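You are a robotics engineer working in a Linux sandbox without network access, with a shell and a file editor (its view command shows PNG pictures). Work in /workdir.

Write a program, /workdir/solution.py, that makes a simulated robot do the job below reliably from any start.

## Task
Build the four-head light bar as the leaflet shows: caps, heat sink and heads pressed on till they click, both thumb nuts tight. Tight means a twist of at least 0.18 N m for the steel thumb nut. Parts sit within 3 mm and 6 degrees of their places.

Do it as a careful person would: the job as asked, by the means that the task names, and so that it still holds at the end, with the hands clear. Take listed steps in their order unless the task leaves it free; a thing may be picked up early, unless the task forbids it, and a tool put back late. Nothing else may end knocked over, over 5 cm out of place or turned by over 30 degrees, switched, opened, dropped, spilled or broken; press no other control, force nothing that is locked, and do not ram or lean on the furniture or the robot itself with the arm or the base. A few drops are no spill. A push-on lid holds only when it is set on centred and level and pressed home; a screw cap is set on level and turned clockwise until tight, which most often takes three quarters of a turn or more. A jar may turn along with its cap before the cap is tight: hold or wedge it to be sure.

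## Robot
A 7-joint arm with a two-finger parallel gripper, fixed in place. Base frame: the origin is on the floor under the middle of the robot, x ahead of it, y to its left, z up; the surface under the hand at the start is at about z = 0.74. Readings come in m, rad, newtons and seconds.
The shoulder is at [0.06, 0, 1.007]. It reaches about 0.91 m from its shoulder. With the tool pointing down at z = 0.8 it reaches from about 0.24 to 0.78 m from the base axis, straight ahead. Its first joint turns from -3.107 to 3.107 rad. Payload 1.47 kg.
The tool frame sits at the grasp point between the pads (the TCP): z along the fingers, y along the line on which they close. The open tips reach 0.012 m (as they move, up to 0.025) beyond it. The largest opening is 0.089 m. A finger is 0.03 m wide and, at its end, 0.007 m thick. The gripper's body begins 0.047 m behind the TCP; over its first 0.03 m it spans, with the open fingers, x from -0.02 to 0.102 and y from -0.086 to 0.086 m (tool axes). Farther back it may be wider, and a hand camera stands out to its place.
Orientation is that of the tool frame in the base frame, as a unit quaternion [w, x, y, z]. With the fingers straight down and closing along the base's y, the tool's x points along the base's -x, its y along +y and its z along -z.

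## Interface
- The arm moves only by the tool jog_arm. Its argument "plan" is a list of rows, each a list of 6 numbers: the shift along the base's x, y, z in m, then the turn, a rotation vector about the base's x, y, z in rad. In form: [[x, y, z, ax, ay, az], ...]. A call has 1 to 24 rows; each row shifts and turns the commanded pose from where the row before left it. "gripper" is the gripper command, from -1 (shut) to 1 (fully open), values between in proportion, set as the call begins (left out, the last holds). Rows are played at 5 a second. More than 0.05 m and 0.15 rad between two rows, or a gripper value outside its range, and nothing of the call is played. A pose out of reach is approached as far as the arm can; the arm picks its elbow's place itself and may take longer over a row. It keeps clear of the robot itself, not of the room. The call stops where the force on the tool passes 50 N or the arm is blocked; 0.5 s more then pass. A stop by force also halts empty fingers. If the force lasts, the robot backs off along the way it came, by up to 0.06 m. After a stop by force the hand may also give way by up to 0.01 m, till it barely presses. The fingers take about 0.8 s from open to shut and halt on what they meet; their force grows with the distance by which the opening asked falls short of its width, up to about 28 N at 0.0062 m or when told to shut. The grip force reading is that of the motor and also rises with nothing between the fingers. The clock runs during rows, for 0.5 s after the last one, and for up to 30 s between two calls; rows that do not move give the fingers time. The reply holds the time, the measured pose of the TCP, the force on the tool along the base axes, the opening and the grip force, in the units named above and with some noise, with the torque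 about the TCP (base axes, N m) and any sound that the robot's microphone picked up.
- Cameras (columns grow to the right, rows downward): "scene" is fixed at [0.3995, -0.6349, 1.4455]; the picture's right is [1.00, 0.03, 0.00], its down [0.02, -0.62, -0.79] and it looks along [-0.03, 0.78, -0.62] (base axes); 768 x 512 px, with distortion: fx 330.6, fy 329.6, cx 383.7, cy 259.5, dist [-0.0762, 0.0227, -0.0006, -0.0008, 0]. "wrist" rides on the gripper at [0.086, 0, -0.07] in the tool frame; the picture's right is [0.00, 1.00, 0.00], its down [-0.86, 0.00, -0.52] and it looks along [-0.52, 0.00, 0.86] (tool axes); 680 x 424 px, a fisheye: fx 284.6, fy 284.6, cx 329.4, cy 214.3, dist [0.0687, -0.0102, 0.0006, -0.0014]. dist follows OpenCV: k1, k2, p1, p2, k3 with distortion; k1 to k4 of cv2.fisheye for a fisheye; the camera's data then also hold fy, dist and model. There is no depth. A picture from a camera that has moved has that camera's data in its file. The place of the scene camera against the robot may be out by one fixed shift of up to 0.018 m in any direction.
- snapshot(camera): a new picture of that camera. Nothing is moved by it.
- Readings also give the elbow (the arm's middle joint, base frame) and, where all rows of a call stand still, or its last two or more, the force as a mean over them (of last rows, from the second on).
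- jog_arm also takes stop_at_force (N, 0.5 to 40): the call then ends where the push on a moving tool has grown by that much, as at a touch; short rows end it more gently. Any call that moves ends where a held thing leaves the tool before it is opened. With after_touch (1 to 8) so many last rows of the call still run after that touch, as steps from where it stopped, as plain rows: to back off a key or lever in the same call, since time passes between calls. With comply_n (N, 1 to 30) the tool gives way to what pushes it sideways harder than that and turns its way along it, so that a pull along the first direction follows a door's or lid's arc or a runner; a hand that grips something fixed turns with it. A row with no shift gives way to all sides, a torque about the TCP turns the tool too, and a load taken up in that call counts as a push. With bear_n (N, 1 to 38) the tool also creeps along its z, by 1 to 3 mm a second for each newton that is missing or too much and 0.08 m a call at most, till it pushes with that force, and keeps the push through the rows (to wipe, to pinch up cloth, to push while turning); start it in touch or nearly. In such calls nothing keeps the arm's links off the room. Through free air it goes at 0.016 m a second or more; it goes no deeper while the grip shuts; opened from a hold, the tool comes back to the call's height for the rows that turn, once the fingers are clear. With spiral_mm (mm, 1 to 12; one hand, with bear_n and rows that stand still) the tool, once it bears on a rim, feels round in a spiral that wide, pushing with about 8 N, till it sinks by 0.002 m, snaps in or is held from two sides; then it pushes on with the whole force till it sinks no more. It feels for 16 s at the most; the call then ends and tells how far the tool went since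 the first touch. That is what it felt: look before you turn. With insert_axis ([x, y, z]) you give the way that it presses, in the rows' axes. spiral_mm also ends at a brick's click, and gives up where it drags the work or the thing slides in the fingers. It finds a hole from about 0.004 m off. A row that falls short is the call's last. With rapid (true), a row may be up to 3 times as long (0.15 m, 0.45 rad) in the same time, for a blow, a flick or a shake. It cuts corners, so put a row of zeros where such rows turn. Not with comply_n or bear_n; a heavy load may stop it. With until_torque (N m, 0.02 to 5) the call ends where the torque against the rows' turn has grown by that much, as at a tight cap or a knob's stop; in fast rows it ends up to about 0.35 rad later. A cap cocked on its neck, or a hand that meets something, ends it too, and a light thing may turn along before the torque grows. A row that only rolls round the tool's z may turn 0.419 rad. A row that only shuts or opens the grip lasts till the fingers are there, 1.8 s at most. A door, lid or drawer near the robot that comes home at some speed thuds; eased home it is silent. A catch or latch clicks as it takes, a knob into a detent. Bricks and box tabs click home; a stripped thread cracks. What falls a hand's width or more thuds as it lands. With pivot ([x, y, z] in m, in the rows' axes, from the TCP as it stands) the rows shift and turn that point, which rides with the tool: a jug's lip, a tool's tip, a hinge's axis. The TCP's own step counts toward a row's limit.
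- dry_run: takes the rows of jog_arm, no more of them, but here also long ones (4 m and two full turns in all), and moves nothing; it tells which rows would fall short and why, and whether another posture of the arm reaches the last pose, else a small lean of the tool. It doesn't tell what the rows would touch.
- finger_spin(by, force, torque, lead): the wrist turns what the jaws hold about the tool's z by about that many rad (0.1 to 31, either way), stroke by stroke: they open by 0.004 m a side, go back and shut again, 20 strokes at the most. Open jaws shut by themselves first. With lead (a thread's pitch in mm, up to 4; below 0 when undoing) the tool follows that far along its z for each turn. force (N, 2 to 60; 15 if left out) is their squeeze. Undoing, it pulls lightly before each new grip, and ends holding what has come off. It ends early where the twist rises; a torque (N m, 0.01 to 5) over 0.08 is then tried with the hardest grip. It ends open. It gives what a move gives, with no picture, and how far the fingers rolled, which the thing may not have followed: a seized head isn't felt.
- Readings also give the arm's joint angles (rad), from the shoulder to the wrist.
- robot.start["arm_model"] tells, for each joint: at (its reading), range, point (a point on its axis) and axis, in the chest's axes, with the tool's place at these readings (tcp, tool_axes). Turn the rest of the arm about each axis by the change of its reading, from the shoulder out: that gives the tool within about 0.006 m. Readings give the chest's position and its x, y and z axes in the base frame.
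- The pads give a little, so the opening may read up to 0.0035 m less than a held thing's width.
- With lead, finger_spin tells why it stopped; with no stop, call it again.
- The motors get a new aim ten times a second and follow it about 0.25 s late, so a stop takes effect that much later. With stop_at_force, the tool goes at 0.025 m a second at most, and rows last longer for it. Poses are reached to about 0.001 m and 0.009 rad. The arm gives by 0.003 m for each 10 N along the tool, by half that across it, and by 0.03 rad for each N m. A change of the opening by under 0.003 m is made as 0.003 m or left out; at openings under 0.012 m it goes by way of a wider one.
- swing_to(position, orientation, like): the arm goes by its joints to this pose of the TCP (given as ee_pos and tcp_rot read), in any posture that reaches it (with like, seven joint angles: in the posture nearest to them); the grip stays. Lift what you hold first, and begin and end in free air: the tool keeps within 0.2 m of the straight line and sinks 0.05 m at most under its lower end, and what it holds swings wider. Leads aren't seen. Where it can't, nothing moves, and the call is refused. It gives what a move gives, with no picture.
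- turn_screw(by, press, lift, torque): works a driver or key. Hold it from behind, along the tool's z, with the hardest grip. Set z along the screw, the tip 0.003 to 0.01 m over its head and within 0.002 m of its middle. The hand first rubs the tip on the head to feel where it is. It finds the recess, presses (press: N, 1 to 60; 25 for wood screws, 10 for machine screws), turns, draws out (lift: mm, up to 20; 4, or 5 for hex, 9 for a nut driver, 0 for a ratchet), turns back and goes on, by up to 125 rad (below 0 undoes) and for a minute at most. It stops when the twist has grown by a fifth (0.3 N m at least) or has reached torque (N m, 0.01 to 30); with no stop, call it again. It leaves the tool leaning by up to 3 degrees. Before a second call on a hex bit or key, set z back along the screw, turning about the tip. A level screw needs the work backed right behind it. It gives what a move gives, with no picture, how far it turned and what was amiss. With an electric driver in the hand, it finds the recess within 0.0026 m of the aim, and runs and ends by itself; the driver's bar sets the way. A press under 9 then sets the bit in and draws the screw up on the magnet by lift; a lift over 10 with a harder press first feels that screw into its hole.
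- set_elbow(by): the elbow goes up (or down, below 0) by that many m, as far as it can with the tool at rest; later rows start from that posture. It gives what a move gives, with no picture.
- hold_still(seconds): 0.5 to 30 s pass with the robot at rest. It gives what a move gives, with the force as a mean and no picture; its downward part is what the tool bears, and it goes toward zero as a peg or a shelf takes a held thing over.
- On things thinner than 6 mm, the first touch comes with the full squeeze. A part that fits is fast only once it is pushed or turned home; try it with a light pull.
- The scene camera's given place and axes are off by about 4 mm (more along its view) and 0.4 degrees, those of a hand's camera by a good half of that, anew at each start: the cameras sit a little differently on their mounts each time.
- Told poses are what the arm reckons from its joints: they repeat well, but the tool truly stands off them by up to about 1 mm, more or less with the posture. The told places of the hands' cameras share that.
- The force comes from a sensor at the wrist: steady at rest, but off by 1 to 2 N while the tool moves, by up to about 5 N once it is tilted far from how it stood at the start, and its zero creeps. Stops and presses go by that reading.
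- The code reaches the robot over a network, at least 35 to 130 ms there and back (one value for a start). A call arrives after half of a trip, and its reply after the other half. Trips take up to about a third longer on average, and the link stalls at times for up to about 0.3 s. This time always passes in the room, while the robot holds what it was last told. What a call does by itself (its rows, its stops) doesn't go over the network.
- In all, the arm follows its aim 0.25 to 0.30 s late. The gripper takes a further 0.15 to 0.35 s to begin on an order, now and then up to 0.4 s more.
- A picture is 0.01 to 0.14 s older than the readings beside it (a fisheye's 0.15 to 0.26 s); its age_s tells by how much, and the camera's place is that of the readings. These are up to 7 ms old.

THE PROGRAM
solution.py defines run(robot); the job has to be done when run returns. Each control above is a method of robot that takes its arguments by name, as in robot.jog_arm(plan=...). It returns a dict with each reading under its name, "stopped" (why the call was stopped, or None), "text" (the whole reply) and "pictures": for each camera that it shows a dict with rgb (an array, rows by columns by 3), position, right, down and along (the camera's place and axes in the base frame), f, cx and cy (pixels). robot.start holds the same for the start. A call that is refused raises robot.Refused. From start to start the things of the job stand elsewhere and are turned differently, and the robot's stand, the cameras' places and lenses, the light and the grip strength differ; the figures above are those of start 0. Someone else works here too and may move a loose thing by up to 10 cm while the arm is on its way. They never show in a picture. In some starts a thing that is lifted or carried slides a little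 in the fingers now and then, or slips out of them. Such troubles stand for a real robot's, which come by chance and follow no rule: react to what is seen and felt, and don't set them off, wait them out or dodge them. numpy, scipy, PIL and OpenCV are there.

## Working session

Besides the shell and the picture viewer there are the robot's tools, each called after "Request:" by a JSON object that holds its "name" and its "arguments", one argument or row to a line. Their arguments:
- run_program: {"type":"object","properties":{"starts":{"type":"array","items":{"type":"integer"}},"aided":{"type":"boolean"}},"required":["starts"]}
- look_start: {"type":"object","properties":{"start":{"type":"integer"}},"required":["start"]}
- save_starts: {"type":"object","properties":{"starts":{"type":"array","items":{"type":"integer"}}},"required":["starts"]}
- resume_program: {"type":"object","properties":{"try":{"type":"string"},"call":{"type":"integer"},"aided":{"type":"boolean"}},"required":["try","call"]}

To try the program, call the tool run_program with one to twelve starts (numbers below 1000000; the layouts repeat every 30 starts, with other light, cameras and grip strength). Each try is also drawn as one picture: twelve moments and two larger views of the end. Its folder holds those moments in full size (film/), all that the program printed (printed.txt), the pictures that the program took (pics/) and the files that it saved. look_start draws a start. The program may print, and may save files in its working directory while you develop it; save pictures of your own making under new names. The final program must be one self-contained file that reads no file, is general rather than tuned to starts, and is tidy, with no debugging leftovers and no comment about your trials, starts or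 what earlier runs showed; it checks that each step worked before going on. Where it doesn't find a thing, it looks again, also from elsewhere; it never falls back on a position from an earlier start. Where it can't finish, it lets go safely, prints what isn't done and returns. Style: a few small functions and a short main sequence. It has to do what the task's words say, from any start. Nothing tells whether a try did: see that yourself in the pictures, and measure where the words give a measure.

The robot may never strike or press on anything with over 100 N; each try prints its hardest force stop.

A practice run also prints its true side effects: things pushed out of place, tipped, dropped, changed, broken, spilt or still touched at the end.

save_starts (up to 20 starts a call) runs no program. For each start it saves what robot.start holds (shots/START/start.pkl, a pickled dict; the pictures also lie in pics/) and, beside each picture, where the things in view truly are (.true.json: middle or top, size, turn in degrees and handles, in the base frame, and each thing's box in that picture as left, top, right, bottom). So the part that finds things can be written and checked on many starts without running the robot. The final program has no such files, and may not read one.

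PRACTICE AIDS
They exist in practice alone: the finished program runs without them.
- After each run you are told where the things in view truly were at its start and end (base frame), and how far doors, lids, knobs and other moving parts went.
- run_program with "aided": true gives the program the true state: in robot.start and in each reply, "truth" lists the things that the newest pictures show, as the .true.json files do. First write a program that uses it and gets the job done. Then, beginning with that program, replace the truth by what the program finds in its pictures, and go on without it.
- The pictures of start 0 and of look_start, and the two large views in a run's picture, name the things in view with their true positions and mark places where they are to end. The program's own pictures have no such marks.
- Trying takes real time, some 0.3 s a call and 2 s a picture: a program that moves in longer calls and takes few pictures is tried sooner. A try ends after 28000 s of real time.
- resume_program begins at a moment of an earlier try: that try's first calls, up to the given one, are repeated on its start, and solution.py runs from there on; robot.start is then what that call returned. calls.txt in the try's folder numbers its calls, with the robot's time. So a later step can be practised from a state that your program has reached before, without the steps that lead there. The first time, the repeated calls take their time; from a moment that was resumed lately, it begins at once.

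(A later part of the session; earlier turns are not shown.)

```bash
cd /workdir; cat src/g_plan*; cat src/c_arm*
```

```text
# ---------------------------------------------------------------- planning

MARGINS = {0.008: 0.0, 0.005: 0.4, 0.0025: 1.2}     # room round the hand, and the cost of having no more


@dataclass
class Grasp:
    """A thing, and the tool's pose in the thing's frame."""
    thing: Thing
    grip: Grip
    tool: np.ndarray
    lean: float = 0.0
    skew: float = 0.0
    cost: float = 0.0
    slide: float = 0.0          # how far the thing has slid down in the fingers

    @property
    def pose(self):
        """The tool's pose before the fingers close."""
        return self.thing.pose @ upright((0, 0, 0), self.skew) @ self.tool


@dataclass
class Bench:
    """What is known of the bench, and the arm that works at it."""
    arm: Arm
    fitted: list                    # the bar and what is on it
    loose: list = field(default_factory=list)
    held: Grasp = None
    outline: np.ndarray = None
    surveys: int = 0
    failed: list = field(default_factory=list)      # tool poses at which a grasp didn't work

    @property
    def bar(self):
        return self.fitted[0].pose

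    @property
    def things(self):
        return self.fitted + self.loose

    @property
    def due(self):
        """The kind of each part that is still to be fitted, in the leaflet's order."""
        return [kind for kind in PARTS for _ in self.free_places(kind)]

    @property
    def ceiling(self):
        """A height that is safely over everything but the leaflet."""
        return max(s[:, 2].max() for s in solids_of(t for t in self.things if t.kind is not LEAFLET)) + 0.025

    @property
    def carried(self):
        """The held thing, where it is now."""
        return Thing(self.held.thing.kind, shifted(self.arm.tool @ inverse(self.held.tool), -self.held.slide * UP))

    def free_places(self, kind):
        taken = [apply(inverse(self.bar), thing.pose[:3, 3]) / MM for thing in self.fitted if thing.kind is kind]
        return [place for place in kind.seat.places if all(apart(place, other) > 10 for other in taken)]

    def relief(self, margin, without=None):
        return Relief(self.bar, solids_of(t for t in self.things if t is not without), margin)

    def body(self):
        """Points on the hand and on what it holds, with some room for that to slide, in the tool frame."""
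        if not self.held:
            return hand_points(MAX_GAP - 0.07, 0.035)
        skins = apply(self.carried.pose, np.vstack([skin(solid, 0.008) for solid in self.held.thing.kind.solids]))
        return np.vstack([hand_points(self.held.grip.width * MM), apply(inverse(self.arm.tool), skins - 0.01 * UP)])

    def inland(self, point):
        """How far a point is from the bench's edge."""
        return cv2.pointPolygonTest(self.outline, (float(point[0]), float(point[1])), True)


def crowding(reliefs, points):
    """The cost of having the hand's points this near to other things."""
    return next((cost for relief, cost in zip(reliefs, MARGINS.values())
                 if relief.headroom(points) > 0.0008), math.inf)


def reachable(bench, T, relief):
    """Whether the arm gets to T without touching anything, and can lift a thing from there."""
    joints = bench.arm.posture(T)
    return (joints is not None and relief.headroom(bench.arm.forearm(joints)) > 0
            and bench.arm.posture(shifted(T, (bench.ceiling - BENCH_Z) * UP)) is not None)


def has_failed(bench, T):
    return any(apart(T[:, 3], other[:, 3]) < 0.02 and norm(T - other) < 0.3 for other in bench.failed)


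def awkwardness(bench, grasp, reliefs):
    """A cost that grows with the tool's roll and with what is in its way or its sight."""
    T = grasp.pose
    if has_failed(bench, T):
        return math.inf
    hidden = reliefs[-1].hides(grasp.thing.middle + 0.01 * UP, apply(T, bench.arm.camera[:3, 3]) + 0.1 * UP)
    return crowding(reliefs, apply(T, grasp.grip.points)) + hidden + 0.1 * abs(bench.arm.polar(T)[5])


def best_first(bench, thing, options):
    """Those of these grasps that the arm can do, the best first."""
    reliefs = [bench.relief(margin, without=thing) for margin in MARGINS]
    queue = sorted((grasp.cost + abs(grasp.lean) + grasp.lean ** 2 + abs(grasp.skew), index, False, grasp)
                   for index, grasp in enumerate(options))
    while queue and queue[0][0] < math.inf:
        cost, index, weighed, grasp = heapq.heappop(queue)
        if not weighed:
            heapq.heappush(queue, (cost + awkwardness(bench, grasp, reliefs), index, True, grasp))
        elif reachable(bench, grasp.pose, reliefs[1]):
            grasp.cost = cost
            yield grasp


def grasps(thing, grips):
    """The ways to take a thing in these grips, of which the earlier are the better."""
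    for rank, grip in enumerate(grips):
        for yaw, lean, shift, skew in itertools.product(grip.yaws, grip.leans, grip.shifts, grip.skews):
            yield Grasp(thing, grip, grip.pose(yaw, lean, shift), lean, skew, rank)


def crossings(thing):
    """Tool poses in a stray's frame, near to fingers down, that close across its core.

    Each is at a point by which the core can be held, and comes with the width there and a cost."""
    core, up = thing.kind.core, thing.pose[2, :3]
    half = np.ptp(core, axis=0) / 2
    flats = half * (bool(thing.kind.period), bool(thing.kind.period), 1)
    sides = [(math.cos(yaw), math.sin(yaw), 0) for yaw in (turns(4) if thing.kind.period else ANY)]
    for across in np.array([*sides, UP, -UP]):
        if abs(across @ up) < 0.55:
            level = np.cross(up, across) / norm(np.cross(up, across))
            axes = np.c_[level, across, np.cross(level, across)]
            offsets = np.array([(0, 0, 0), (0.6, 0, 0), (-0.6, 0, 0), (0, 0, -0.6)]) @ axes.T * flats
            for offset in np.unique(np.round(offsets / 0.003), axis=0) * 0.003:
                T = pose(core.mean(0) + offset)
                T[:3, :3] = axes
                yield T, 2 * norm(half * across), 2 * abs(across @ up) + norm(offset / half)


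def stray_grasps(thing):
    """The ways to take a part that lies anyhow, with the cost of how it can then be set down."""
    kind = thing.kind
    if thing.pose[2, 2] > 0.8:
        yield from (replace(grasp, cost=grasp.cost + 2) for grasp in grasps(thing, kind.grips + kind.other_grips))
    points = np.vstack([skin(solid) for solid in kind.solids]) if kind.period else kind.core
    for (T, width, cost), lean, along, depth in itertools.product(
            crossings(thing), LEANS, (0, 6, -6, 12, -12), (8, 4, 2)):
        tool = T @ pose(turn=(0, lean, 0)) @ pose((along * MM, 0, depth * MM - tip_depth(width)))
        x, y, z = apply(inverse(tool), points).T
        in_the_way = (abs(x) < 0.017) & (abs(y) > width / 2 + 0.0012) & (z < tip_depth(width) + 0.002)
        if not in_the_way.any() and z.min() > -0.04:
            grasp = Grasp(thing, Grip(width / MM), tool, lean)
            total = cost + 0.02 * abs(along) + 2 / depth + resting(grasp)[0]
            for play in (8, 4):
                yield Grasp(thing, Grip(width / MM, play=play), tool, lean, cost=total + 5 / play)


def fitting_grasp(bench, things):
    """The best grasp in which one of these things can be fitted straight away, or None."""
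    options = [next(best_first(bench, thing, grasps(thing, thing.kind.grips)), None)
               for thing in things if thing.pose[2, 2] > 0.8 or thing.kind is COVER]
    return min(filter(None, options), key=lambda grasp: grasp.cost, default=None)


def free_spots(bench, thing):
    """Places on the bench within easy reach that have room for the thing, the best first."""
    relief = bench.relief(0, without=thing)
    room = cv2.distanceTransform((relief.heights == 0).astype(np.uint8), cv2.DIST_L2, 3) * MM
    radius, spots = radius_of(thing.kind.solids), []
    for x, y in itertools.product(*(np.arange(low, high, 0.025) for low, high in AREA.T)):
        point = apply(bench.bar, (x, y, 0))
        column, row = np.round(((x, y) - relief.LOW) / MM).astype(int)
        spare = min(room[row, column], bench.inland(point) - 0.02) - radius
        out = apart(point, bench.arm.shoulder)
        if spare > 0.012 and 0.36 < out < 0.72:
            cost = abs(apart(point, thing.middle) - 0.2) - 10 * min(spare, 0.06) + 20 * max(0, out - 0.66)
            spots.append((cost, point))
    return [point for _, point in sorted(spots, key=lambda spot: spot[0])]


def resting(grasp):
    """How badly the grasped thing comes down at best, with the tool's lean and height for that.

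    It should stand upright, or else lie on a face, and fall no further than it must."""
    kind, leans = grasp.thing.kind, np.arange(-9, 27) / 20
    ups = np.c_[np.sin(leans), 0 * leans, -np.cos(leans)]
    part = (ups @ apply(inverse(grasp.tool), np.vstack(kind.solids)).T).min(1)
    hand = (ups @ np.vstack(fingers(FINGER, grasp.grip.width * MM) + PALM).T).min(1) - MM
    tilts = np.arccos(np.clip(ups @ grasp.tool[2, :3], -1, 1))
    topples_at = math.atan2(*np.ptp(kind.core, axis=0)[::2])
    costs = (3 * np.round(tilts / (TURN / 4)) + 4 * (wrap(tilts, TURN / 4) / topples_at) ** 2
             + np.maximum(0, part - hand) / 0.005 + 0.5 * abs(leans - grasp.lean))
    best = costs.argmin()
    return costs[best], leans[best], -min(part[best], hand[best])


def setting(grasp):
    """The tool's pose that brings the grasped thing down at the origin.

    The camera is toward x, unless the thing comes to lie: then the thing's top is."""
    _, lean, height = resting(grasp)
    T = pointing_down(height * UP, 0, lean)
    rest = T @ inverse(grasp.tool)
    turn = -math.atan2(rest[1, 2], rest[0, 2]) if rest[2, 2] < 0.7 else 0
    return upright((0, 0, 0), turn) @ shifted(T, apply(rest, grasp.thing.kind.middle) * (-1, -1, 0))


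def parking(bench, grasp):
    """A tool pose for putting the grasped thing down where it can then be taken on, or None."""
    thing, down, onward = grasp.thing, setting(grasp), grasp.thing.kind.grips[0]
    reliefs = [bench.relief(margin, without=thing) for margin in MARGINS]
    again = [down @ inverse(grasp.tool) @ onward.pose(yaw, onward.leans[0], onward.shifts[0])
             for yaw in onward.yaws[::1 + len(onward.yaws) // 8]]

    def suits(T, grip):
        return (not has_failed(bench, T) and crowding(reliefs, apply(T, grip.points)) < 1
                and reachable(bench, T, reliefs[0]))

    for spot in free_spots(bench, thing)[:150]:
        for roll in (0, 0.5, -0.5, 1, -1, 1.6, -1.6, 2.3, -2.3):
            frame = upright(spot, bench.arm.polar(pose(spot))[0] + roll)
            if suits(frame @ down, grasp.grip) and (thing.astray or any(suits(frame @ T, onward) for T in again)):
                return frame @ down
    return None


def dragging(bench, grasp):
    """A shift that draws the thing under the finger tips straight to a free spot, or None."""
    thing = grasp.thing
    reliefs = [bench.relief(margin, without=thing) for margin in MARGINS]
    points = np.vstack([apply(grasp.pose, grasp.grip.points), apply(thing.pose, skin(thing.kind.solids[0]) + MM * UP)])
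    for spot in free_spots(bench, thing):
        shifts = np.linspace(0, (spot - thing.middle) * (1, 1, 0), 24)[1:]
        if (all(crowding(reliefs, points + shift) < math.inf for shift in shifts)
                and all(reachable(bench, shifted(grasp.pose, shift), reliefs[1]) for shift in shifts[::-4])):
            return shifts[-1]
    return None


def parking_grasp(bench, things):
    """A grasp in which one of these things, or else one that is in their way, can be moved; or None."""
    def distance(other):
        return min((apart(other.middle, thing.middle) for thing in things), default=math.inf)

    near = [t for t in bench.loose if t.kind in SMALL_PARTS and t not in things and distance(t) < 0.1]
    for thing in things + sorted(near, key=distance):
        options = stray_grasps(thing) if thing.astray else grasps(thing, thing.kind.other_grips)
        for grasp in itertools.islice(best_first(bench, thing, options), 6):
            if (parking if grasp.grip.width else dragging)(bench, grasp) is not None:
                return grasp
    return None


def seat_pose(bar, grasp, place, height):
    """The pose of a grasped part over its place, turned so that the camera is behind the bar."""
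    kind = grasp.thing.kind
    spare = wrap(TURN / 4 - kind.seat.yaw - yaw_of(grasp.tool))
    turn = round(spare / kind.period) * kind.period if kind.period else spare
    return bar @ upright(MM * np.array([*place, height]), kind.seat.yaw + turn)


def cheapest_way(cost, start, end):
    """The cells on the cheapest way over a grid of costs."""
    steps = [step for step in itertools.product((-1, 0, 1), repeat=2) if any(step)]
    total = np.full(cost.shape, math.inf)
    total[end] = 0
    for _ in range(sum(cost.shape)):
        total = np.min([total] + [np.roll(total, step, (0, 1)) + norm(step) * cost for step in steps], 0)
    way = [start]
    while way[-1] != end:
        way.append(min((tuple(np.add(way[-1], step) % cost.shape) for step in steps), key=total.__getitem__))
    return way + [end]


def route(bench, start, end):
    """Points from start to end that keep over the bare bench where they can."""
    near, far = (bench.relief(bench.held.grip.width * MM / 2 + margin).heights[::10, ::10] for margin in (0.035, 0.07))
    heights = np.maximum(near, far - 0.06)
    rows, columns = np.indices(heights.shape)
    points = apply(bench.bar, 10 * MM * np.stack([columns, rows, 0 * rows], -1) + (*Relief.LOW, 0))

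    def distances(point):
        return np.linalg.norm((points - point)[..., :2], axis=-1)

    risky = (np.apply_along_axis(bench.inland, -1, points) < 0.06) | (abs(distances(bench.arm.shoulder) - 0.49) > 0.19)
    ends = [np.unravel_index(distances(point).argmin(), heights.shape) for point in (start, end)]
    way = np.array([points[cell] for cell in cheapest_way(1 + heights / 0.015 + 20 * risky, *ends)])
    way = ndimage.gaussian_filter1d(way, 2, axis=0, mode="nearest")
    return way + np.linspace(start - way[0], end - way[-1], len(way))


def low_path(bench, goal):
    """Tool poses that lift the held thing and bring it over the goal, just clear of all on the way."""
    arm, relief, body = bench.arm, bench.relief(0.012), bench.body()
    way = route(bench, arm.tcp, goal[:3, 3])[:, :2]
    run = np.r_[0, np.cumsum(np.linalg.norm(np.diff(way, axis=0), axis=1) + 1e-9)]
    first, last = arm.polar(arm.tool)[3:], arm.polar(goal)[3:]
    shares = np.linspace(0, 1, 2 + int(max(run[-1] / 0.018, norm(last - first) / 0.1)))
    places = np.transpose([np.interp(shares * run[-1], run, column) for column in way.T])
    poses = [arm.from_polar(*arm.polar(pose((x, y, 0)))[:3], *(first + share * (last - first)))
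             for (x, y), share in zip(places, shares)]
    needed = np.array([0.012 - relief.headroom(apply(T, body)) for T in poses])
    needed[[0, -1]] = np.maximum(needed[[0, -1]], (arm.tcp[2], goal[2, 3]))
    index = np.arange(len(poses))
    heights = (needed - 0.014 * np.maximum(0, abs(index[:, None] - index) - 1)).max(1)
    return [shifted(T, height * UP) for T, height in zip(poses, heights)]


# ---------------------------------------------------------------- the arm

MAX_GAP = 0.089
STILL = [0.0] * 6
# Width, thickness and the stretch from the tip, in mm, of the pieces of a finger and its links.
FINGER = ((30, 7.5, 0, 6), (30, 15.3, 6, 41), (31, 20, 41, 46), (31, 26, 46, 52), (31, 42, 52, 100))
FINGER_AS_SEEN = ((31, 7.5, 0, 14), (31, 13, 12, 42), (26, 24, 42, 54), (24, 42, 54, 95))
PALM = [box(58, 104, -77, -47, x=9), box(76, 104, -170, -77), box(84, 84, -290, -170),
        box(80, 44, -125, -47, x=62), box(22, 54, -126, -87, x=-45)]
PALM_AS_SEEN = [box(44, 104, -60, -47), box(76, 104, -80, -60)]


def tip_depth(gap):
    """How far the finger tips reach beyond the TCP at this opening."""
    return math.sqrt(0.055 ** 2 - (gap / 2 - 0.009) ** 2) - 0.030


def fingers(pieces, gap, play=0.0):
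    """Boxes round the fingers in the tool frame, over all that they sweep if they open by play."""
    tip, half, play = tip_depth(gap) / MM, gap / 2 / MM, play / MM
    return [box(wide, thick + play, tip - high, tip - low, y=side * (half + (thick + play) / 2))
            for side in (-1, 1) for wide, thick, low, high in pieces]


def skin(solid, spacing=0.0045):
    """Points all over the faces of the box round a solid."""
    low, high = solid.min(0), solid.max(0)
    axes = [np.linspace(a, b, math.ceil((b - a) / spacing) + 1) for a, b in zip(low, high)]
    points = np.stack(np.meshgrid(*axes), -1).reshape(-1, 3)
    return points[((points == low) | (points == high)).any(1)]


@lru_cache(maxsize=32)
def hand_points(gap, play=0.0):
    return np.vstack([skin(s) for s in fingers(FINGER, gap, play)] + [skin(s, 0.008) for s in PALM])


def step_between(A, B):
    return np.r_[B[:3, 3] - A[:3, 3], turn_between(A, B)]


def pointing_down(xyz, yaw, lean=0.0):
    """A tool pose with the camera on the side that yaw gives, the fingers leaning toward it."""
    return upright(xyz, yaw + math.pi) @ FINGERS_DOWN @ pose(turn=(0, lean, 0))


class Arm:
    """The robot's readings and its moves, by poses instead of rows."""

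    def __init__(self, robot):
        self.robot = robot
        self.model = robot.start["arm_model"]
        self.chest = np.array(robot.start["chest position"])
        self.shoulder = self.chest + self.model["point"][1]
        self.mount = np.eye(4)
        self.clicks = 0
        self.read(robot.start)
        self.camera = inverse(self.tool) @ self.view(robot.start).told

    def read(self, reply):
        w, x, y, z = reply["tcp_rot"]
        self.tool = pose(reply["ee_pos"], Rotation.from_quat([x, y, z, w]).as_rotvec())
        self.joints = np.array(reply["joint angles"])
        self.gap = reply["finger_gap"]
        self.clicks += str(reply.get("heard")).count("snap")
        return reply

    @property
    def tcp(self):
        return self.tool[:3, 3]

    def forward(self, joints):
        """The tool's pose at these joint angles, and a point on each joint's axis with that axis."""
        T, lines = np.eye(4), []
        for angle, at, point, axis in zip(joints, *(self.model[k] for k in ("at", "point", "axis"))):
            point, axis = self.chest + point, np.array(axis)
            lines.append((apply(T, point), T[:3, :3] @ axis))
            T = T @ turned_about(point, axis * (angle - at))
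        home = pose(self.chest + self.model["tcp"])
        home[:3, :3] = np.transpose(self.model["tool_axes"])
        return T @ home, *np.transpose(lines, (1, 0, 2))

    def forearm(self, joints):
        """Points under the links from the elbow to the hand."""
        elbow, _, wrist, flange = self.forward(joints)[1][3:]
        spine = np.vstack([np.linspace(elbow, wrist, 16), np.linspace(wrist, flange, 6)])
        return (spine[:, None] + np.vstack([cylinder(90, -25, -25, sides=12), cylinder(40, -48, -48, sides=6)])).reshape(-1, 3)

    def polar(self, T):
        """Bearing and distance from the shoulder's axis, height, lean and roll of a tool pose."""
        x, y, _ = T[:3, 3] - self.shoulder
        bearing = math.atan2(y, x)
        local = upright((0, 0, 0), -bearing) @ T
        axis = np.cross(-UP, local[:3, 2])
        lean = axis * lean_of(T) / max(norm(axis), 1e-9)
        roll = yaw_of(pose(turn=-lean) @ local)
        return np.array([bearing, math.hypot(x, y), T[2, 3], lean[0], lean[1], roll])

    def from_polar(self, bearing, distance, z, lean_x=0.0, lean_y=0.0, roll=0.0):
        return (upright(self.shoulder * (1, 1, 0), bearing) @ pose((distance, 0, z), (lean_x, lean_y, 0))
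                @ pointing_down((0, 0, 0), roll))

    def posture(self, T):
        """Joint angles with the elbow up that reach T with some reserve, or None."""
        if not 0.25 < norm(apply(T, (0, 0, -0.27)) - self.shoulder) < 0.82:
            return None
        bearing, *_, roll = self.polar(T)
        joints, free = np.array([bearing, 0.5, 0, 1.5, 0, 1.0, -roll]), [0, 1, 3, 4, 5, 6]
        for _ in range(20):
            now, points, axes = self.forward(joints)
            miss = step_between(now, T)
            if norm(miss) < 5e-4:
                low, high = np.transpose(self.model["range"])
                fits = np.all((joints > low + 0.15) & (joints < high - 0.15))
                return joints if fits and joints[3] > 0.68 else None
            J = np.c_[np.cross(axes, now[:3, 3] - points), axes][free].T
            joints[free] += np.clip(np.linalg.solve(J.T @ J + 1e-4 * np.eye(6), J.T @ miss), -0.4, 0.4)
        return None

    def jog(self, rows, gap=None, **options):
        """Play the rows. Gives the reason if they were stopped."""
        if gap is not None:
            options["gripper"] = float(np.clip(2 * gap / MAX_GAP - 1, -1, 1))
        for first in range(0, len(rows), 24):
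            plan = [[float(v) for v in row] for row in rows[first:first + 24]]
            stopped = self.read(self.robot.jog_arm(plan=plan, **options))["stopped"]
            if stopped:
                return stopped
        return None

    def follow(self, path, step, **options):
        """Move along path(0..1), easing in and out."""
        def rows(count):
            poses = [path(0.5 * t + 0.25 - 0.25 * math.cos(math.pi * t))
                     for t in np.linspace(0, 1, count + 1)]
            return np.array([step_between(a, b) for a, b in zip(poses, poses[1:])])
        probe = 16 * rows(16)
        need = max(np.linalg.norm(probe[:, :3], axis=1).max() / step,
                   np.linalg.norm(probe[:, 3:], axis=1).max() / 0.14)
        return self.jog(rows(math.ceil(need + 1e-6)), **options)

    def through(self, poses, step):
        """Move through these poses without a halt."""
        rows = []
        for a, b in zip([self.tool, *poses], poses):
            row = step_between(a, b)
            count = math.ceil(max(norm(row[:3]) / step, norm(row[3:]) / 0.14, 1))
            rows += [row / count] * count
        return self.jog(rows)

    def line_to(self, goal, step=0.03, **options):
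        start = self.tool
        shift, turn = goal[:3, 3] - start[:3, 3], turn_between(start, goal)
        return self.follow(lambda t: shifted(turned_about(start[:3, 3], t * turn) @ start, t * shift),
                           step, **options)

    def rise(self, height, step=0.03, **options):
        return self.line_to(shifted(self.tool, height * UP), step, **options)

    def sink(self, depth, force, step=0.002):
        """Go straight down till the push has grown by force."""
        count = max(1, math.ceil(depth / step))
        return self.jog([[0, 0, -depth / count, 0, 0, 0]] * count, stop_at_force=force)

    def swing_to(self, goal):
        """Go to the goal by the joints, or else round the shoulder."""
        x, y, z, w = Rotation.from_matrix(goal[:3, :3]).as_quat()
        joints = self.posture(goal)
        if joints is None:
            raise Trouble("a place is out of reach")
        try:
            stopped = self.read(self.robot.swing_to(position=goal[:3, 3].tolist(), orientation=[w, x, y, z],
                                                    like=joints.tolist()))["stopped"]
        except self.robot.Refused:
            start, end = self.polar(self.tool), self.polar(goal)
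            stopped = self.follow(lambda t: self.from_polar(*(start + t * (end - start))), 0.04)
        if stopped and norm(self.tcp - goal[:3, 3]) > 0.01:
            raise Trouble(f"the arm was stopped on its way: {stopped}")

    def set_gap(self, gap):
        self.jog([STILL], gap=gap)

    def aimed_at(self, target, yaw, lean, distance):
        """The tool pose that has the target in the middle of the picture."""
        T = pointing_down((0, 0, 0), yaw, lean)
        return shifted(T, target - apply(T @ self.camera, (0, 0, distance)))

    def view(self, reply):
        hand = fingers(FINGER_AS_SEEN, self.gap) + PALM_AS_SEEN
        return View(reply["pictures"]["wrist"], self.mount, [apply(self.tool, s) for s in hand])

    def look(self, gap=None):
        self.jog([STILL], gap=gap)
        return self.view(self.robot.snapshot(camera="wrist"))
```

```bash
cd /workdir; cat src/a_geom.py src/b_view.py src/d_models.py
```

```text
import heapq
import itertools
import math
from collections import Counter
from dataclasses import dataclass, field, replace
from functools import cached_property, lru_cache, reduce

import cv2
import numpy as np
from scipy import ndimage
from scipy.spatial import ConvexHull
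from scipy.spatial.transform import Rotation

MM = 0.001
TURN = 2 * math.pi
UP = np.array([0.0, 0.0, 1.0])
FINGERS_DOWN = np.diag([-1.0, 1.0, -1.0, 1.0])


class Trouble(Exception):
    """A step did not work out."""


# ---------------------------------------------------------------- geometry

def pose(xyz=(0, 0, 0), turn=(0, 0, 0)):
    """A 4x4 pose from a place and a rotation vector."""
    T = np.eye(4)
    T[:3, :3] = cv2.Rodrigues(np.array(turn, float))[0]
    T[:3, 3] = xyz
    return T


def upright(xyz, yaw):
    return pose(xyz, (0, 0, yaw))


def shifted(T, shift):
    return pose(shift) @ T


def turned_about(point, turn):
    return pose(point, turn) @ pose(-np.asarray(point))


def inverse(T):
    return np.linalg.inv(T)


def apply(T, points):
    return np.asarray(points) @ T[:3, :3].T + T[:3, 3]


def yaw_of(T):
    return math.atan2(T[1, 0], T[0, 0])


def lean_of(T):
    return math.acos(min(1.0, abs(T[2, 2])))


def turn_between(A, B):
    return Rotation.from_matrix(B[:3, :3] @ A[:3, :3].T).as_rotvec()


def wrap(angle, period=TURN):
    return (angle + period / 2) % period - period / 2


def norm(v):
    return float(np.linalg.norm(v))


def apart(a, b):
    """The level distance between two points."""
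    return math.hypot(a[0] - b[0], a[1] - b[1])


def prism(corners, z0, z1):
    """The vertices, in m, of an upright convex prism that is given in mm."""
    return MM * np.array([(x, y, z) for z in sorted({z0, z1}) for x, y in corners], float)


def cylinder(diameter, z0, z1, x=0.0, y=0.0, sides=32):
    angles = np.arange(sides) * TURN / sides
    return prism(diameter / 2 * np.c_[np.cos(angles), np.sin(angles)] + (x, y), z0, z1)


def box(length, width, z0, z1, x=0.0, y=0.0, bevel=0.0):
    a, b = length / 2, width / 2
    corners = {(sx * (a - dx) + x, sy * (b - dy) + y)
               for sx in (-1, 1) for sy in (-1, 1) for dx, dy in ((bevel, 0), (0, bevel))}
    return prism(sorted(corners), z0, z1)


# ---------------------------------------------------------------- pictures

CHANNELS = dict(bright=(1 / 3,) * 3, dark=(-1 / 3,) * 3, blue=(-1.5, 0, 1.5), brown=(1, 0, -1),
                red=(1, -1, 0), grey=(1, -2, 1))


class View:
    """A picture from the wrist's fisheye camera, with the pose that it was taken from."""

    def __init__(self, picture, mount=np.eye(4), in_front=()):
        self.told = np.eye(4)
        self.told[:3] = np.c_[picture["right"], picture["down"], picture["along"],
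                              picture["position"]]
        self.focal = np.array([picture["f"], picture["fy"]])
        self.middle = np.array([picture["cx"], picture["cy"]])
        self.dist = picture["dist"]
        self.rgb = picture["rgb"]
        self.size = np.array(self.rgb.shape[1::-1])
        self.remount(mount)
        self.free = self.lit_area() & ~self.mask_of(in_front, grow=4)

    def remount(self, mount):
        self.pose = self.told @ mount
        self.eye = self.pose[:3, 3]

    def lit_area(self):
        u, v = np.meshgrid(*[np.arange(n) for n in self.size])
        inside = (np.minimum(u, v) > 2) & (u < self.size[0] - 3) & (v < self.size[1] - 3)
        return inside & (np.hypot(u - self.size[0] / 2, v - self.size[1] / 2) < 0.46 * self.size[0])

    def stretch(self, angle):
        k, a2 = self.dist, angle * angle
        return 1 + a2 * (k[0] + a2 * (k[1] + a2 * (k[2] + a2 * k[3])))

    def project(self, points):
        local = (points - self.eye) @ self.pose[:3, :3]
        off = np.hypot(local[..., 0], local[..., 1]) + 1e-12
        angle = np.minimum(np.arctan2(off, local[..., 2]), 1.6)
        return local[..., :2] * (angle * self.stretch(angle) / off)[..., None] * self.focal + self.middle

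    def clarity(self, points):
        """Greater for points that are seen from near by and from straight above."""
        rel = self.eye - points
        square = (rel * rel).sum(-1)
        return np.maximum(rel[..., 2], 0) ** 4 / square ** 3

    @lru_cache(maxsize=8)
    def channel(self, name):
        return cv2.GaussianBlur(self.rgb @ np.float32(CHANNELS[name]), (0, 0), 0.7)

    @cached_property
    def stuff(self):
        """Images from 0 to 1 of what is wood, and of what is neither wood nor the green bench."""
        level = np.log(cv2.GaussianBlur(self.rgb.astype(np.float32), (0, 0), 0.7) + 12)
        tint = level[..., 1:2] - level[..., ::2]
        green = self.free & (tint.sum(-1) > 0.35) & (tint.min(-1) > 0) & (level[..., 1] > 4)
        if green.sum() < 500:
            return dict.fromkeys(("wood", "part"), np.full(green.shape, np.nan, np.float16))
        bench = np.median(tint[green], 0)
        wood = np.clip(((tint - bench) @ (-1, 1) - 0.3) / 0.2, 0, 1)
        other_tint = (np.linalg.norm(tint - bench, axis=-1) / norm(bench) - 0.3) / 0.4
        darker = (np.median(level[..., 1][green]) - level[..., 1] - 0.6) / 0.3
        part = np.clip(np.maximum(other_tint, darker), 0, 1) * (1 - wood)
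        return dict(wood=np.float16(wood), part=np.float16(part))

    def lines(self):
        """The picture's thinned edges as complex numbers: their clearness, at twice their direction."""
        level = np.log(cv2.GaussianBlur(self.rgb.astype(np.float32), (0, 0), 0.8) + 40)
        slopes = cv2.Sobel(level, -1, 1, 0) + 1j * cv2.Sobel(level, -1, 0, 1)
        doubled = (slopes ** 2).sum(-1)
        steep, across = np.sqrt(abs(doubled)), np.angle(doubled) / 2
        step = np.stack([np.cos(across), np.sin(across)], -1)
        pixels = np.stack(np.meshgrid(*map(np.arange, self.size)), -1, dtype=np.float32)
        ridge = (steep >= self.sample(steep, pixels + step)) & (steep >= self.sample(steep, pixels - step))
        clear = np.clip(steep / max(0.35, 3 * np.median(steep[self.free])) - 0.7, 0, 1)
        return -np.exp(2j * across) * clear * ridge * self.free

    def sample(self, image, pixels):
        return ndimage.map_coordinates(image, [pixels[..., 1], pixels[..., 0]], order=1,
                                       output=np.float32)

    def sees(self, points):
        return self.sample(self.free.view(np.uint8), self.project(points)) > 0.99

    def outline(self, solid, step=2.0):
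        """Points on a convex solid's silhouette, their pixels and outward directions there."""
        rel = solid - self.eye
        axes = FINGERS_DOWN[:3, :3] if rel[:, 2].max() < -0.02 else self.pose[:3, :3]
        local = rel @ axes
        flat = (local[:, :2] / np.maximum(local[:, 2:], 1e-3)).astype(np.float32)
        ring = solid[cv2.convexHull(flat, returnPoints=False)[:, 0]]
        ring = np.vstack([ring, ring[:1]])
        run = np.r_[0, np.cumsum(np.linalg.norm(np.diff(self.project(ring), axis=0), axis=1))]
        marks = np.linspace(0, run[-1], int(np.clip(run[-1] / step, 12, 300)), endpoint=False)
        points = np.stack([np.interp(marks, run, ring[:, i]) for i in range(3)], 1)
        pixels = self.project(points)
        along = np.roll(pixels, -1, 0) - np.roll(pixels, 1, 0)
        outward = along[:, ::-1] * (1, -1) / (np.linalg.norm(along, axis=1, keepdims=True) + 1e-9)
        return points, pixels, outward

    def paint(self, outlines, grow=0):
        mask = np.zeros(self.size[::-1], np.uint8)
        for pixels in outlines:
            cv2.fillPoly(mask, [np.round(pixels * 8).astype(np.int32)], 1, shift=3)
        if grow:
            mask = cv2.dilate(mask, np.ones((2 * grow + 1,) * 2, np.uint8))
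        return mask > 0

    def mask_of(self, solids, grow=0):
        return self.paint([self.outline(solid)[1] for solid in solids], grow)


@dataclass
class Patch:
    """Convex solids whose common outline is stronger in one colour channel than what surrounds it."""
    channel: str
    solids: list
    hidden_by: list = field(default_factory=list)
    weight: float = 1.0


@dataclass
class Edges:
    """Points of a model's outline, in its frame, with the pixels at which a picture shows them."""
    view: View
    points: np.ndarray
    pixels: np.ndarray
    outward: np.ndarray
    strength: np.ndarray
    weight: np.ndarray
    bloom: np.ndarray

    def misses(self, T, bloom=0.0):
        shown = self.view.project(apply(T, self.points))
        return ((shown - self.pixels) * self.outward).sum(1) + bloom * self.bloom


def strongest_step(view, image, pixels, outward, reach):
    """Where the image falls most steeply along each outward direction, and how clearly."""
    steps = np.arange(-reach - 1, reach + 1.01, 0.5)
    values = view.sample(image, pixels[:, None] + steps[:, None] * outward[:, None])
    fall = values[:, :-2] - values[:, 2:]
    steps = steps[1:-1]
    best = (fall * np.exp(-0.5 * (steps / reach) ** 2))[:, 1:-1].argmax(1) + 1
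    before, peak, after = (fall[np.arange(len(best)), best + i] for i in (-1, 0, 1))
    bend = np.minimum(before - 2 * peak + after, -1e-3)
    offset = steps[best] + 0.5 * np.clip(0.5 * (before - after) / bend, -2, 2)
    return pixels + offset[:, None] * outward, np.clip((peak - 3) / 9, 0, 1)


def find_edges(view, patches, T, reach, hidden):
    rows = []
    for patch in patches:
        outlines = [view.outline(apply(T, solid)) for solid in patch.solids]
        points, pixels, outward = (np.concatenate(part) for part in zip(*outlines))
        closed = hidden | view.mask_of([apply(T, s) for s in patch.hidden_by], grow=2)
        covered = closed | view.paint([o[1] for o in outlines])
        keep = view.sample((~closed).view(np.uint8), pixels) > 0.99
        keep &= view.sample((~covered).view(np.uint8), pixels + 2.5 * outward) > 0.5
        found, strength = strongest_step(view, view.channel(patch.channel), pixels[keep],
                                         outward[keep], reach)
        bloom = {"bright": 1.0, "dark": -1.0}.get(patch.channel, 0.0)
        rows.append((apply(inverse(T), points[keep]), found, outward[keep], strength,
                     np.full(len(found), patch.weight), np.full(len(found), bloom)))
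    return Edges(view, *(np.concatenate(part) for part in zip(*rows)))


def solve(misses, weights, spread, scale):
    """Robust least squares for small corrections, each expected within its spread of zero."""
    x = np.zeros(len(spread))
    base = misses(x)
    slopes = np.stack([(misses(1e-3 * s * e) - base) / 1e-3
                       for s, e in zip(spread, np.eye(len(x)))], 1)
    for _ in range(8):
        weight = weights / (1 + ((base + slopes @ x) / scale) ** 2) ** 2
        x = np.linalg.solve(slopes.T * weight @ slopes + np.eye(len(x)), -slopes.T * weight @ base)
    return x * spread


# ---------------------------------------------------------------- the kit
# Sizes are in mm. A part's frame has its origin under its middle. The bar's x runs along it and
# its y toward its back.

@dataclass(frozen=True)
class Grip:
    """Ways to hold a part. The yaw is the side that the hand's camera is on."""
    width: float                # 0 if the shut fingers only bear on it, to drag it
    tip: float = 0              # the fingers' lowest corner over the part's foot
    yaws: tuple = (0,)
    leans: tuple = (0,)
    shifts: tuple = (0,)        # of the fingers toward the camera's side
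    skews: tuple = (0,)         # turns by which closing fingers bring the part square to them
    play: float = 7             # room for each finger as it comes down
    corner: float = 12          # how far toward their lower corner leaning fingers hold it

    def pose(self, yaw, lean=0.0, shift=0.0):
        """The tool's pose in the part's frame."""
        along = min(self.corner, 40 * abs(lean))
        height = self.tip + (15 - along) * abs(math.sin(lean))
        return (upright((0, 0, 0), yaw) @ pointing_down((MM * shift, 0, MM * height), 0, lean)
                @ pose((MM * along * np.sign(lean), 0, -tip_depth(self.width * MM))))

    @property
    def points(self):
        return hand_points(self.width * MM, self.play * MM)

    @property
    def open_gap(self):
        return (self.width + 2 * self.play) * MM


@dataclass
class Seat:
    """Where parts of a kind go on the bar, with the heights of their foot on the way in."""
    places: list
    rim: float                  # it touches nothing above this
    entered: float              # it is in its guides below this
    home: float
    press: tuple = None         # the opening with which finger tips press on it, and its height there
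    yaw: float = 0.0
    clicks: bool = False
    thread: float = 0.0         # how much further it is screwed down


@dataclass(eq=False)
class Kind:
    """A sort of thing."""
    name: str
    solids: list
    look: list
    face: list = ()             # the flat shapes that it shows from above
    period: float = 0.0         # the turn after which it looks the same; 0 if it is round
    seat: Seat = None
    grips: list = ()            # in which it can be fitted
    other_grips: list = ()      # in which it can be put somewhere handier
    shape: list = ()            # its solids in more detail, each with how light it is
    core: np.ndarray = None     # the solid by which it can be held however it lies, if not its first
    reaches: tuple = (5, 3, 2)  # how many pixels away its edges are sought, round by round
    stuff: str = "part"

    def __post_init__(self):
        corners = np.vstack(self.solids)
        self.middle = (corners.min(0) + corners.max(0)) / 2
        self.size = norm(np.ptp(corners, axis=0))
        self.core = self.solids[0] if self.core is None else self.core


@dataclass(eq=False)
class Thing:
    kind: Kind
    pose: np.ndarray
    astray: bool = False        # it isn't known to stand upright on the bench

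    @property
    def solids(self):
        return [apply(self.pose, solid) for solid in self.kind.solids]

    @property
    def middle(self):
        return apply(self.pose, self.kind.middle)


def solids_of(things):
    return [solid for thing in things for solid in thing.solids]


def turns(count, first=0.0):
    return tuple(first + TURN * i / count for i in range(count))


BENCH_Z = 0.74
PLATE_TOP, BLOCK_TOP, POST_TOP, STUD_TOP, SCREW_TOP = 40.0, 85.0, 104.5, 79.0, 102.0
POSTS = [(x, 0) for x in (-155.3, -51.8, 51.8, 155.3)]
BAYS = [(x, 0) for x in (-103.55, 103.55)]
STUDS = [(x, y) for x, _ in BAYS for y in (37.0, -37.0)]
SCREWS = [(x, 0) for x in (-208.0, 208.0)]
LEANS = (0, 0.15, -0.15, 0.3, -0.3, 0.45, -0.45, 0.6, 0.7, 0.8, 0.9, 1.0)
SKEWS = (0.3, -0.3, 0.55, -0.55)
ANY = turns(24)

POST_SOLIDS = [box(13.2, 13.2, PLATE_TOP, POST_TOP, *at, bevel=1) for at in POSTS]
DARK_SOLIDS = (POST_SOLIDS + [cylinder(29.2, PLATE_TOP, 45.8, *at) for at in POSTS]
               + [box(44.3, 100.6, PLATE_TOP, BLOCK_TOP, x, bevel=1.5) for x in (-212.5, 212.5)])
FLANGE = [(sx * x, sy * y) for x, y in ((46, 8), (26, 22)) for sx in (-1, 1) for sy in (-1, 1)]
CONNECTORS = [box(8, 56, 1.6, 12.3, x) for x in (-21, 21)]
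RED_BLOCK = box(18, 8, 1.6, 11.4, -8, 36)
CAPACITORS = box(22, 9, 1.6, 12, 9.5, -35)
PINS = [(5.5 * i, 5.5 * j) for i in range(-2, 3) for j in range(-2, 3)]
FAN = box(39, 39, 52.5, 71.5)
SLATS = [box(2.1, 29.6, 71, 71.6, 5.2 * i - 13) for i in range(6)]

BAR = Kind("bar",
           [box(470, 102, 0, PLATE_TOP), *DARK_SOLIDS,
            *[cylinder(3.5, PLATE_TOP, STUD_TOP, *at, sides=6) for at in STUDS],
            *[cylinder(6, BLOCK_TOP, SCREW_TOP, *at, sides=8) for at in SCREWS]],
           [Patch("dark", DARK_SOLIDS)])

STRIP = Kind("peg strip", [box(160, 36, 0, 6), box(126, 3, 6, 15)],
             [Patch("brown", [box(160, 36, 0, 6)])], [box(160, 36, 6, 6)], TURN / 2, stuff="wood")

LEAFLET = Kind("leaflet", [box(420, 200 - 10 * i, 0, 22 + 17.3 * i, y=100 + 5 * i) for i in range(15)],
               [Patch("bright", [np.vstack([box(420, 0, 4.5, 4.5), box(420, 0, 261.7, 261.7, y=148.5)])])],
               [box(420, 140, 4, 4, y=70)], TURN)

SLEEVE = Kind("sleeve", [cylinder(15, 0, 27.5)],
              [Patch("bright", [cylinder(14.9, 0, 27.4)]), Patch("dark", [cylinder(4, 27.4, 27.4)])],
              [cylinder(15, 27, 27)], 0,
              Seat(STUDS, rim=79.5, entered=75, home=40, press=(7, 27.5)),
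              [Grip(15, 13, ANY), Grip(15, 13, ANY, shifts=(0, 9, -9), play=3.5)],
              [Grip(15, 10, ANY, LEANS), Grip(15, 19, ANY, LEANS, play=4, corner=15)],
              [(cylinder(14.9, 0, 27.4), 1), (cylinder(4, -0.1, 27.5), 0.4)])

MOTOR = Kind("motor", [box(48, 42, 0, 27.5), prism(FLANGE, 27.5, 30), cylinder(13, 30, 34.6)],
             [Patch("bright", [prism(FLANGE, 30, 30)]),
              Patch("dark", [cylinder(4.2, 30, 30, x) for x in (-37, 37)]
                    + [cylinder(5.3, 30.1, 30.1, x, y) for x in (-18, 18) for y in (-15, 15)])],
             [prism(FLANGE, 30, 30)], TURN / 2,
             Seat(BAYS, rim=52, entered=47.5, home=40.2, press=(0, 34.6), yaw=TURN / 4),
             [Grip(44, 23, turns(2), play=6)],
             [Grip(44, 14, turns(2), LEANS), Grip(13, 29.5, ANY, LEANS, play=5, corner=15),
              Grip(44, 14, turns(2), LEANS, skews=SKEWS, play=20)],
             [(box(47.5, 42, 0, 5.3), 1), (box(46, 40, 5.3, 21), 0.7), (box(47.5, 42, 21, 26), 1),
              (prism(FLANGE, 27.5, 30), 1), (cylinder(13, 30, 34.6), 1),
              (cylinder(25, 29, 30.1), 0.6), *[(cylinder(4.2, 27.4, 30.1, x), 0.3) for x in (-37, 37)]],
             core=box(49.5, 44, 0, 34.6))

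CAP = Kind("cap", [cylinder(14, 0, 13.5)], [Patch("blue", [cylinder(13.7, 0, 11.9)])],
           [cylinder(14, 9, 9)], 0,
           Seat(STUDS, rim=79.5, entered=75, home=70, press=(0, 13.5), clicks=True),
           [Grip(14, 4, ANY), Grip(14, 4, ANY, shifts=(0, 9, -9), play=3.5)],
           [Grip(14, 2, ANY, LEANS, corner=14), Grip(14, 7, ANY, LEANS, play=3.5, corner=15)],
           [(np.vstack([cylinder(13.8, 0, 11.6), cylinder(9.5, 13.5, 13.5)]), 1),
            (cylinder(4.5, -0.1, 5), 0.3)])

BOARD = Kind("board", [box(50, 88, 0, 1.6), box(30, 30, 1.6, 8), RED_BLOCK, CAPACITORS, *CONNECTORS],
             [Patch("red", [RED_BLOCK], weight=5),
              Patch("bright", CONNECTORS, [RED_BLOCK, CAPACITORS]),
              Patch("dark", [box(24.5, 24.5, 8, 8)], CONNECTORS),
              Patch("dark", [box(50, 87.6, 0, 1.6)], [RED_BLOCK, CAPACITORS, *CONNECTORS])],
             [box(50, 56, 8, 8), CAPACITORS], TURN,
             Seat([(0, 0)], rim=56, entered=49.3, home=47.7, press=(0, 8)),
             [Grip(50, 3, (TURN / 4,), shifts=(-22,))],
             [Grip(50, 2.2, turns(2, TURN / 4), LEANS), Grip(0, 9, ANY, LEANS, play=0, corner=15)],
             [(box(50, 87.6, 0, 1.6), 0.35), (box(30, 30, 1.6, 8), 0.5), (RED_BLOCK, 0.6),
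              *[(connector, 1) for connector in CONNECTORS]],
             core=box(50, 56, 0, 12.3))

SINK = Kind("heat sink", [box(24, 24, 0, 17.5)],
            [Patch("bright", [box(1.9, 1.9, 17.3, 17.3, *at) for at in PINS])],
            [box(24, 24, 8, 8)], TURN / 4,
            Seat([(0, 0)], rim=56.5, entered=54.5, home=52, press=(0, 17.5), clicks=True),
            [Grip(24, 10.5, turns(4)), Grip(24, 10.5, turns(4), shifts=(0, 8, -8), play=3.5)],
            [Grip(24, 2, turns(4), LEANS), Grip(24, 8, turns(4), LEANS, skews=SKEWS, play=9)],
            [(box(24, 24, 0, 3), 0.8), *[(box(2, 2, 3, 17.3, *at), 1) for at in PINS]],
            reaches=(3, 2, 2))

COVER = Kind("cover", [box(470, 111, 0, 52.5), FAN],
             [Patch("grey", [box(469.5, 110.8, 52.5, 52.5)]),
              Patch("dark", [cylinder(22.5, 52.5, 52.5, *at) for at in POSTS], [FAN]),
              Patch("bright", SLATS)],
             [box(470, 111, 52.5, 52.5)], TURN / 2,
             Seat([(0, 0)], rim=87, entered=41, home=36.3, press=(0, 71.5)),
             [Grip(39, 55.5, turns(2, TURN / 4), tuple(np.arange(14) / 10))], [],
             [(box(470, 111, 0, 52.5), 0.3), (FAN, 0.3), *[(slat, 1) for slat in SLATS],
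              *[(cylinder(22.5, 50, 52.6, *at), 0.1) for at in POSTS]])

NUT = Kind("thumb nut", [cylinder(26.5, 0, 14.7)],
           [Patch("bright", [cylinder(26.2, 14.7, 14.7)]), Patch("dark", [cylinder(6.1, 14.7, 14.7)])],
           [cylinder(26, 14.7, 14.7)], 0,
           Seat(SCREWS, rim=102.5, entered=98.5, home=96, press=(0, 14.7), thread=6.3),
           [Grip(25.5, 4, ANY), Grip(25.5, 4, ANY, shifts=(0, 8, -8), play=3.5)],
           [Grip(25.5, 2, ANY, LEANS, corner=14), Grip(25.5, 8, ANY, LEANS, play=3.5, corner=15)],
           [(cylinder(26, 3.7, 14.7), 1), (cylinder(15, 0, 3.7), 1), (cylinder(6.1, -0.1, 14.8), 0.2)])

HEAD = Kind("head", [box(50, 50, 0, 44), cylinder(46, 44, 50)],
            [Patch("dark", [box(49.6, 49.6, 0, 43.5, bevel=1), cylinder(46, 43.5, 47.5)]),
             Patch("bright", [cylinder(39.4, 46.4, 46.4)])],
            [box(50, 50, 43, 43)], TURN / 4,
            Seat(POSTS, rim=105.5, entered=101, home=92.2, press=(0, 50), clicks=True),
            [Grip(50, 22, turns(4)), Grip(50, 22, turns(4), play=3.5)],
            [Grip(50, 18, turns(4), LEANS), Grip(50, 18, turns(4), LEANS, skews=SKEWS, play=18)],
            [(box(49.8, 49.8, 0, 43.5), 0.3), (cylinder(46, 43.5, 47.5), 0.3),
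             (cylinder(39.4, 45, 47.6), 1), (box(16, 16, -0.1, 5), 0.2)],
            core=box(50, 50, 0, 50))

PARTS = (SLEEVE, MOTOR, CAP, BOARD, SINK, COVER, NUT, HEAD)     # in the leaflet's order
SMALL_PARTS = [kind for kind in PARTS if kind is not COVER]
SCENERY = (LEAFLET, STRIP)
```

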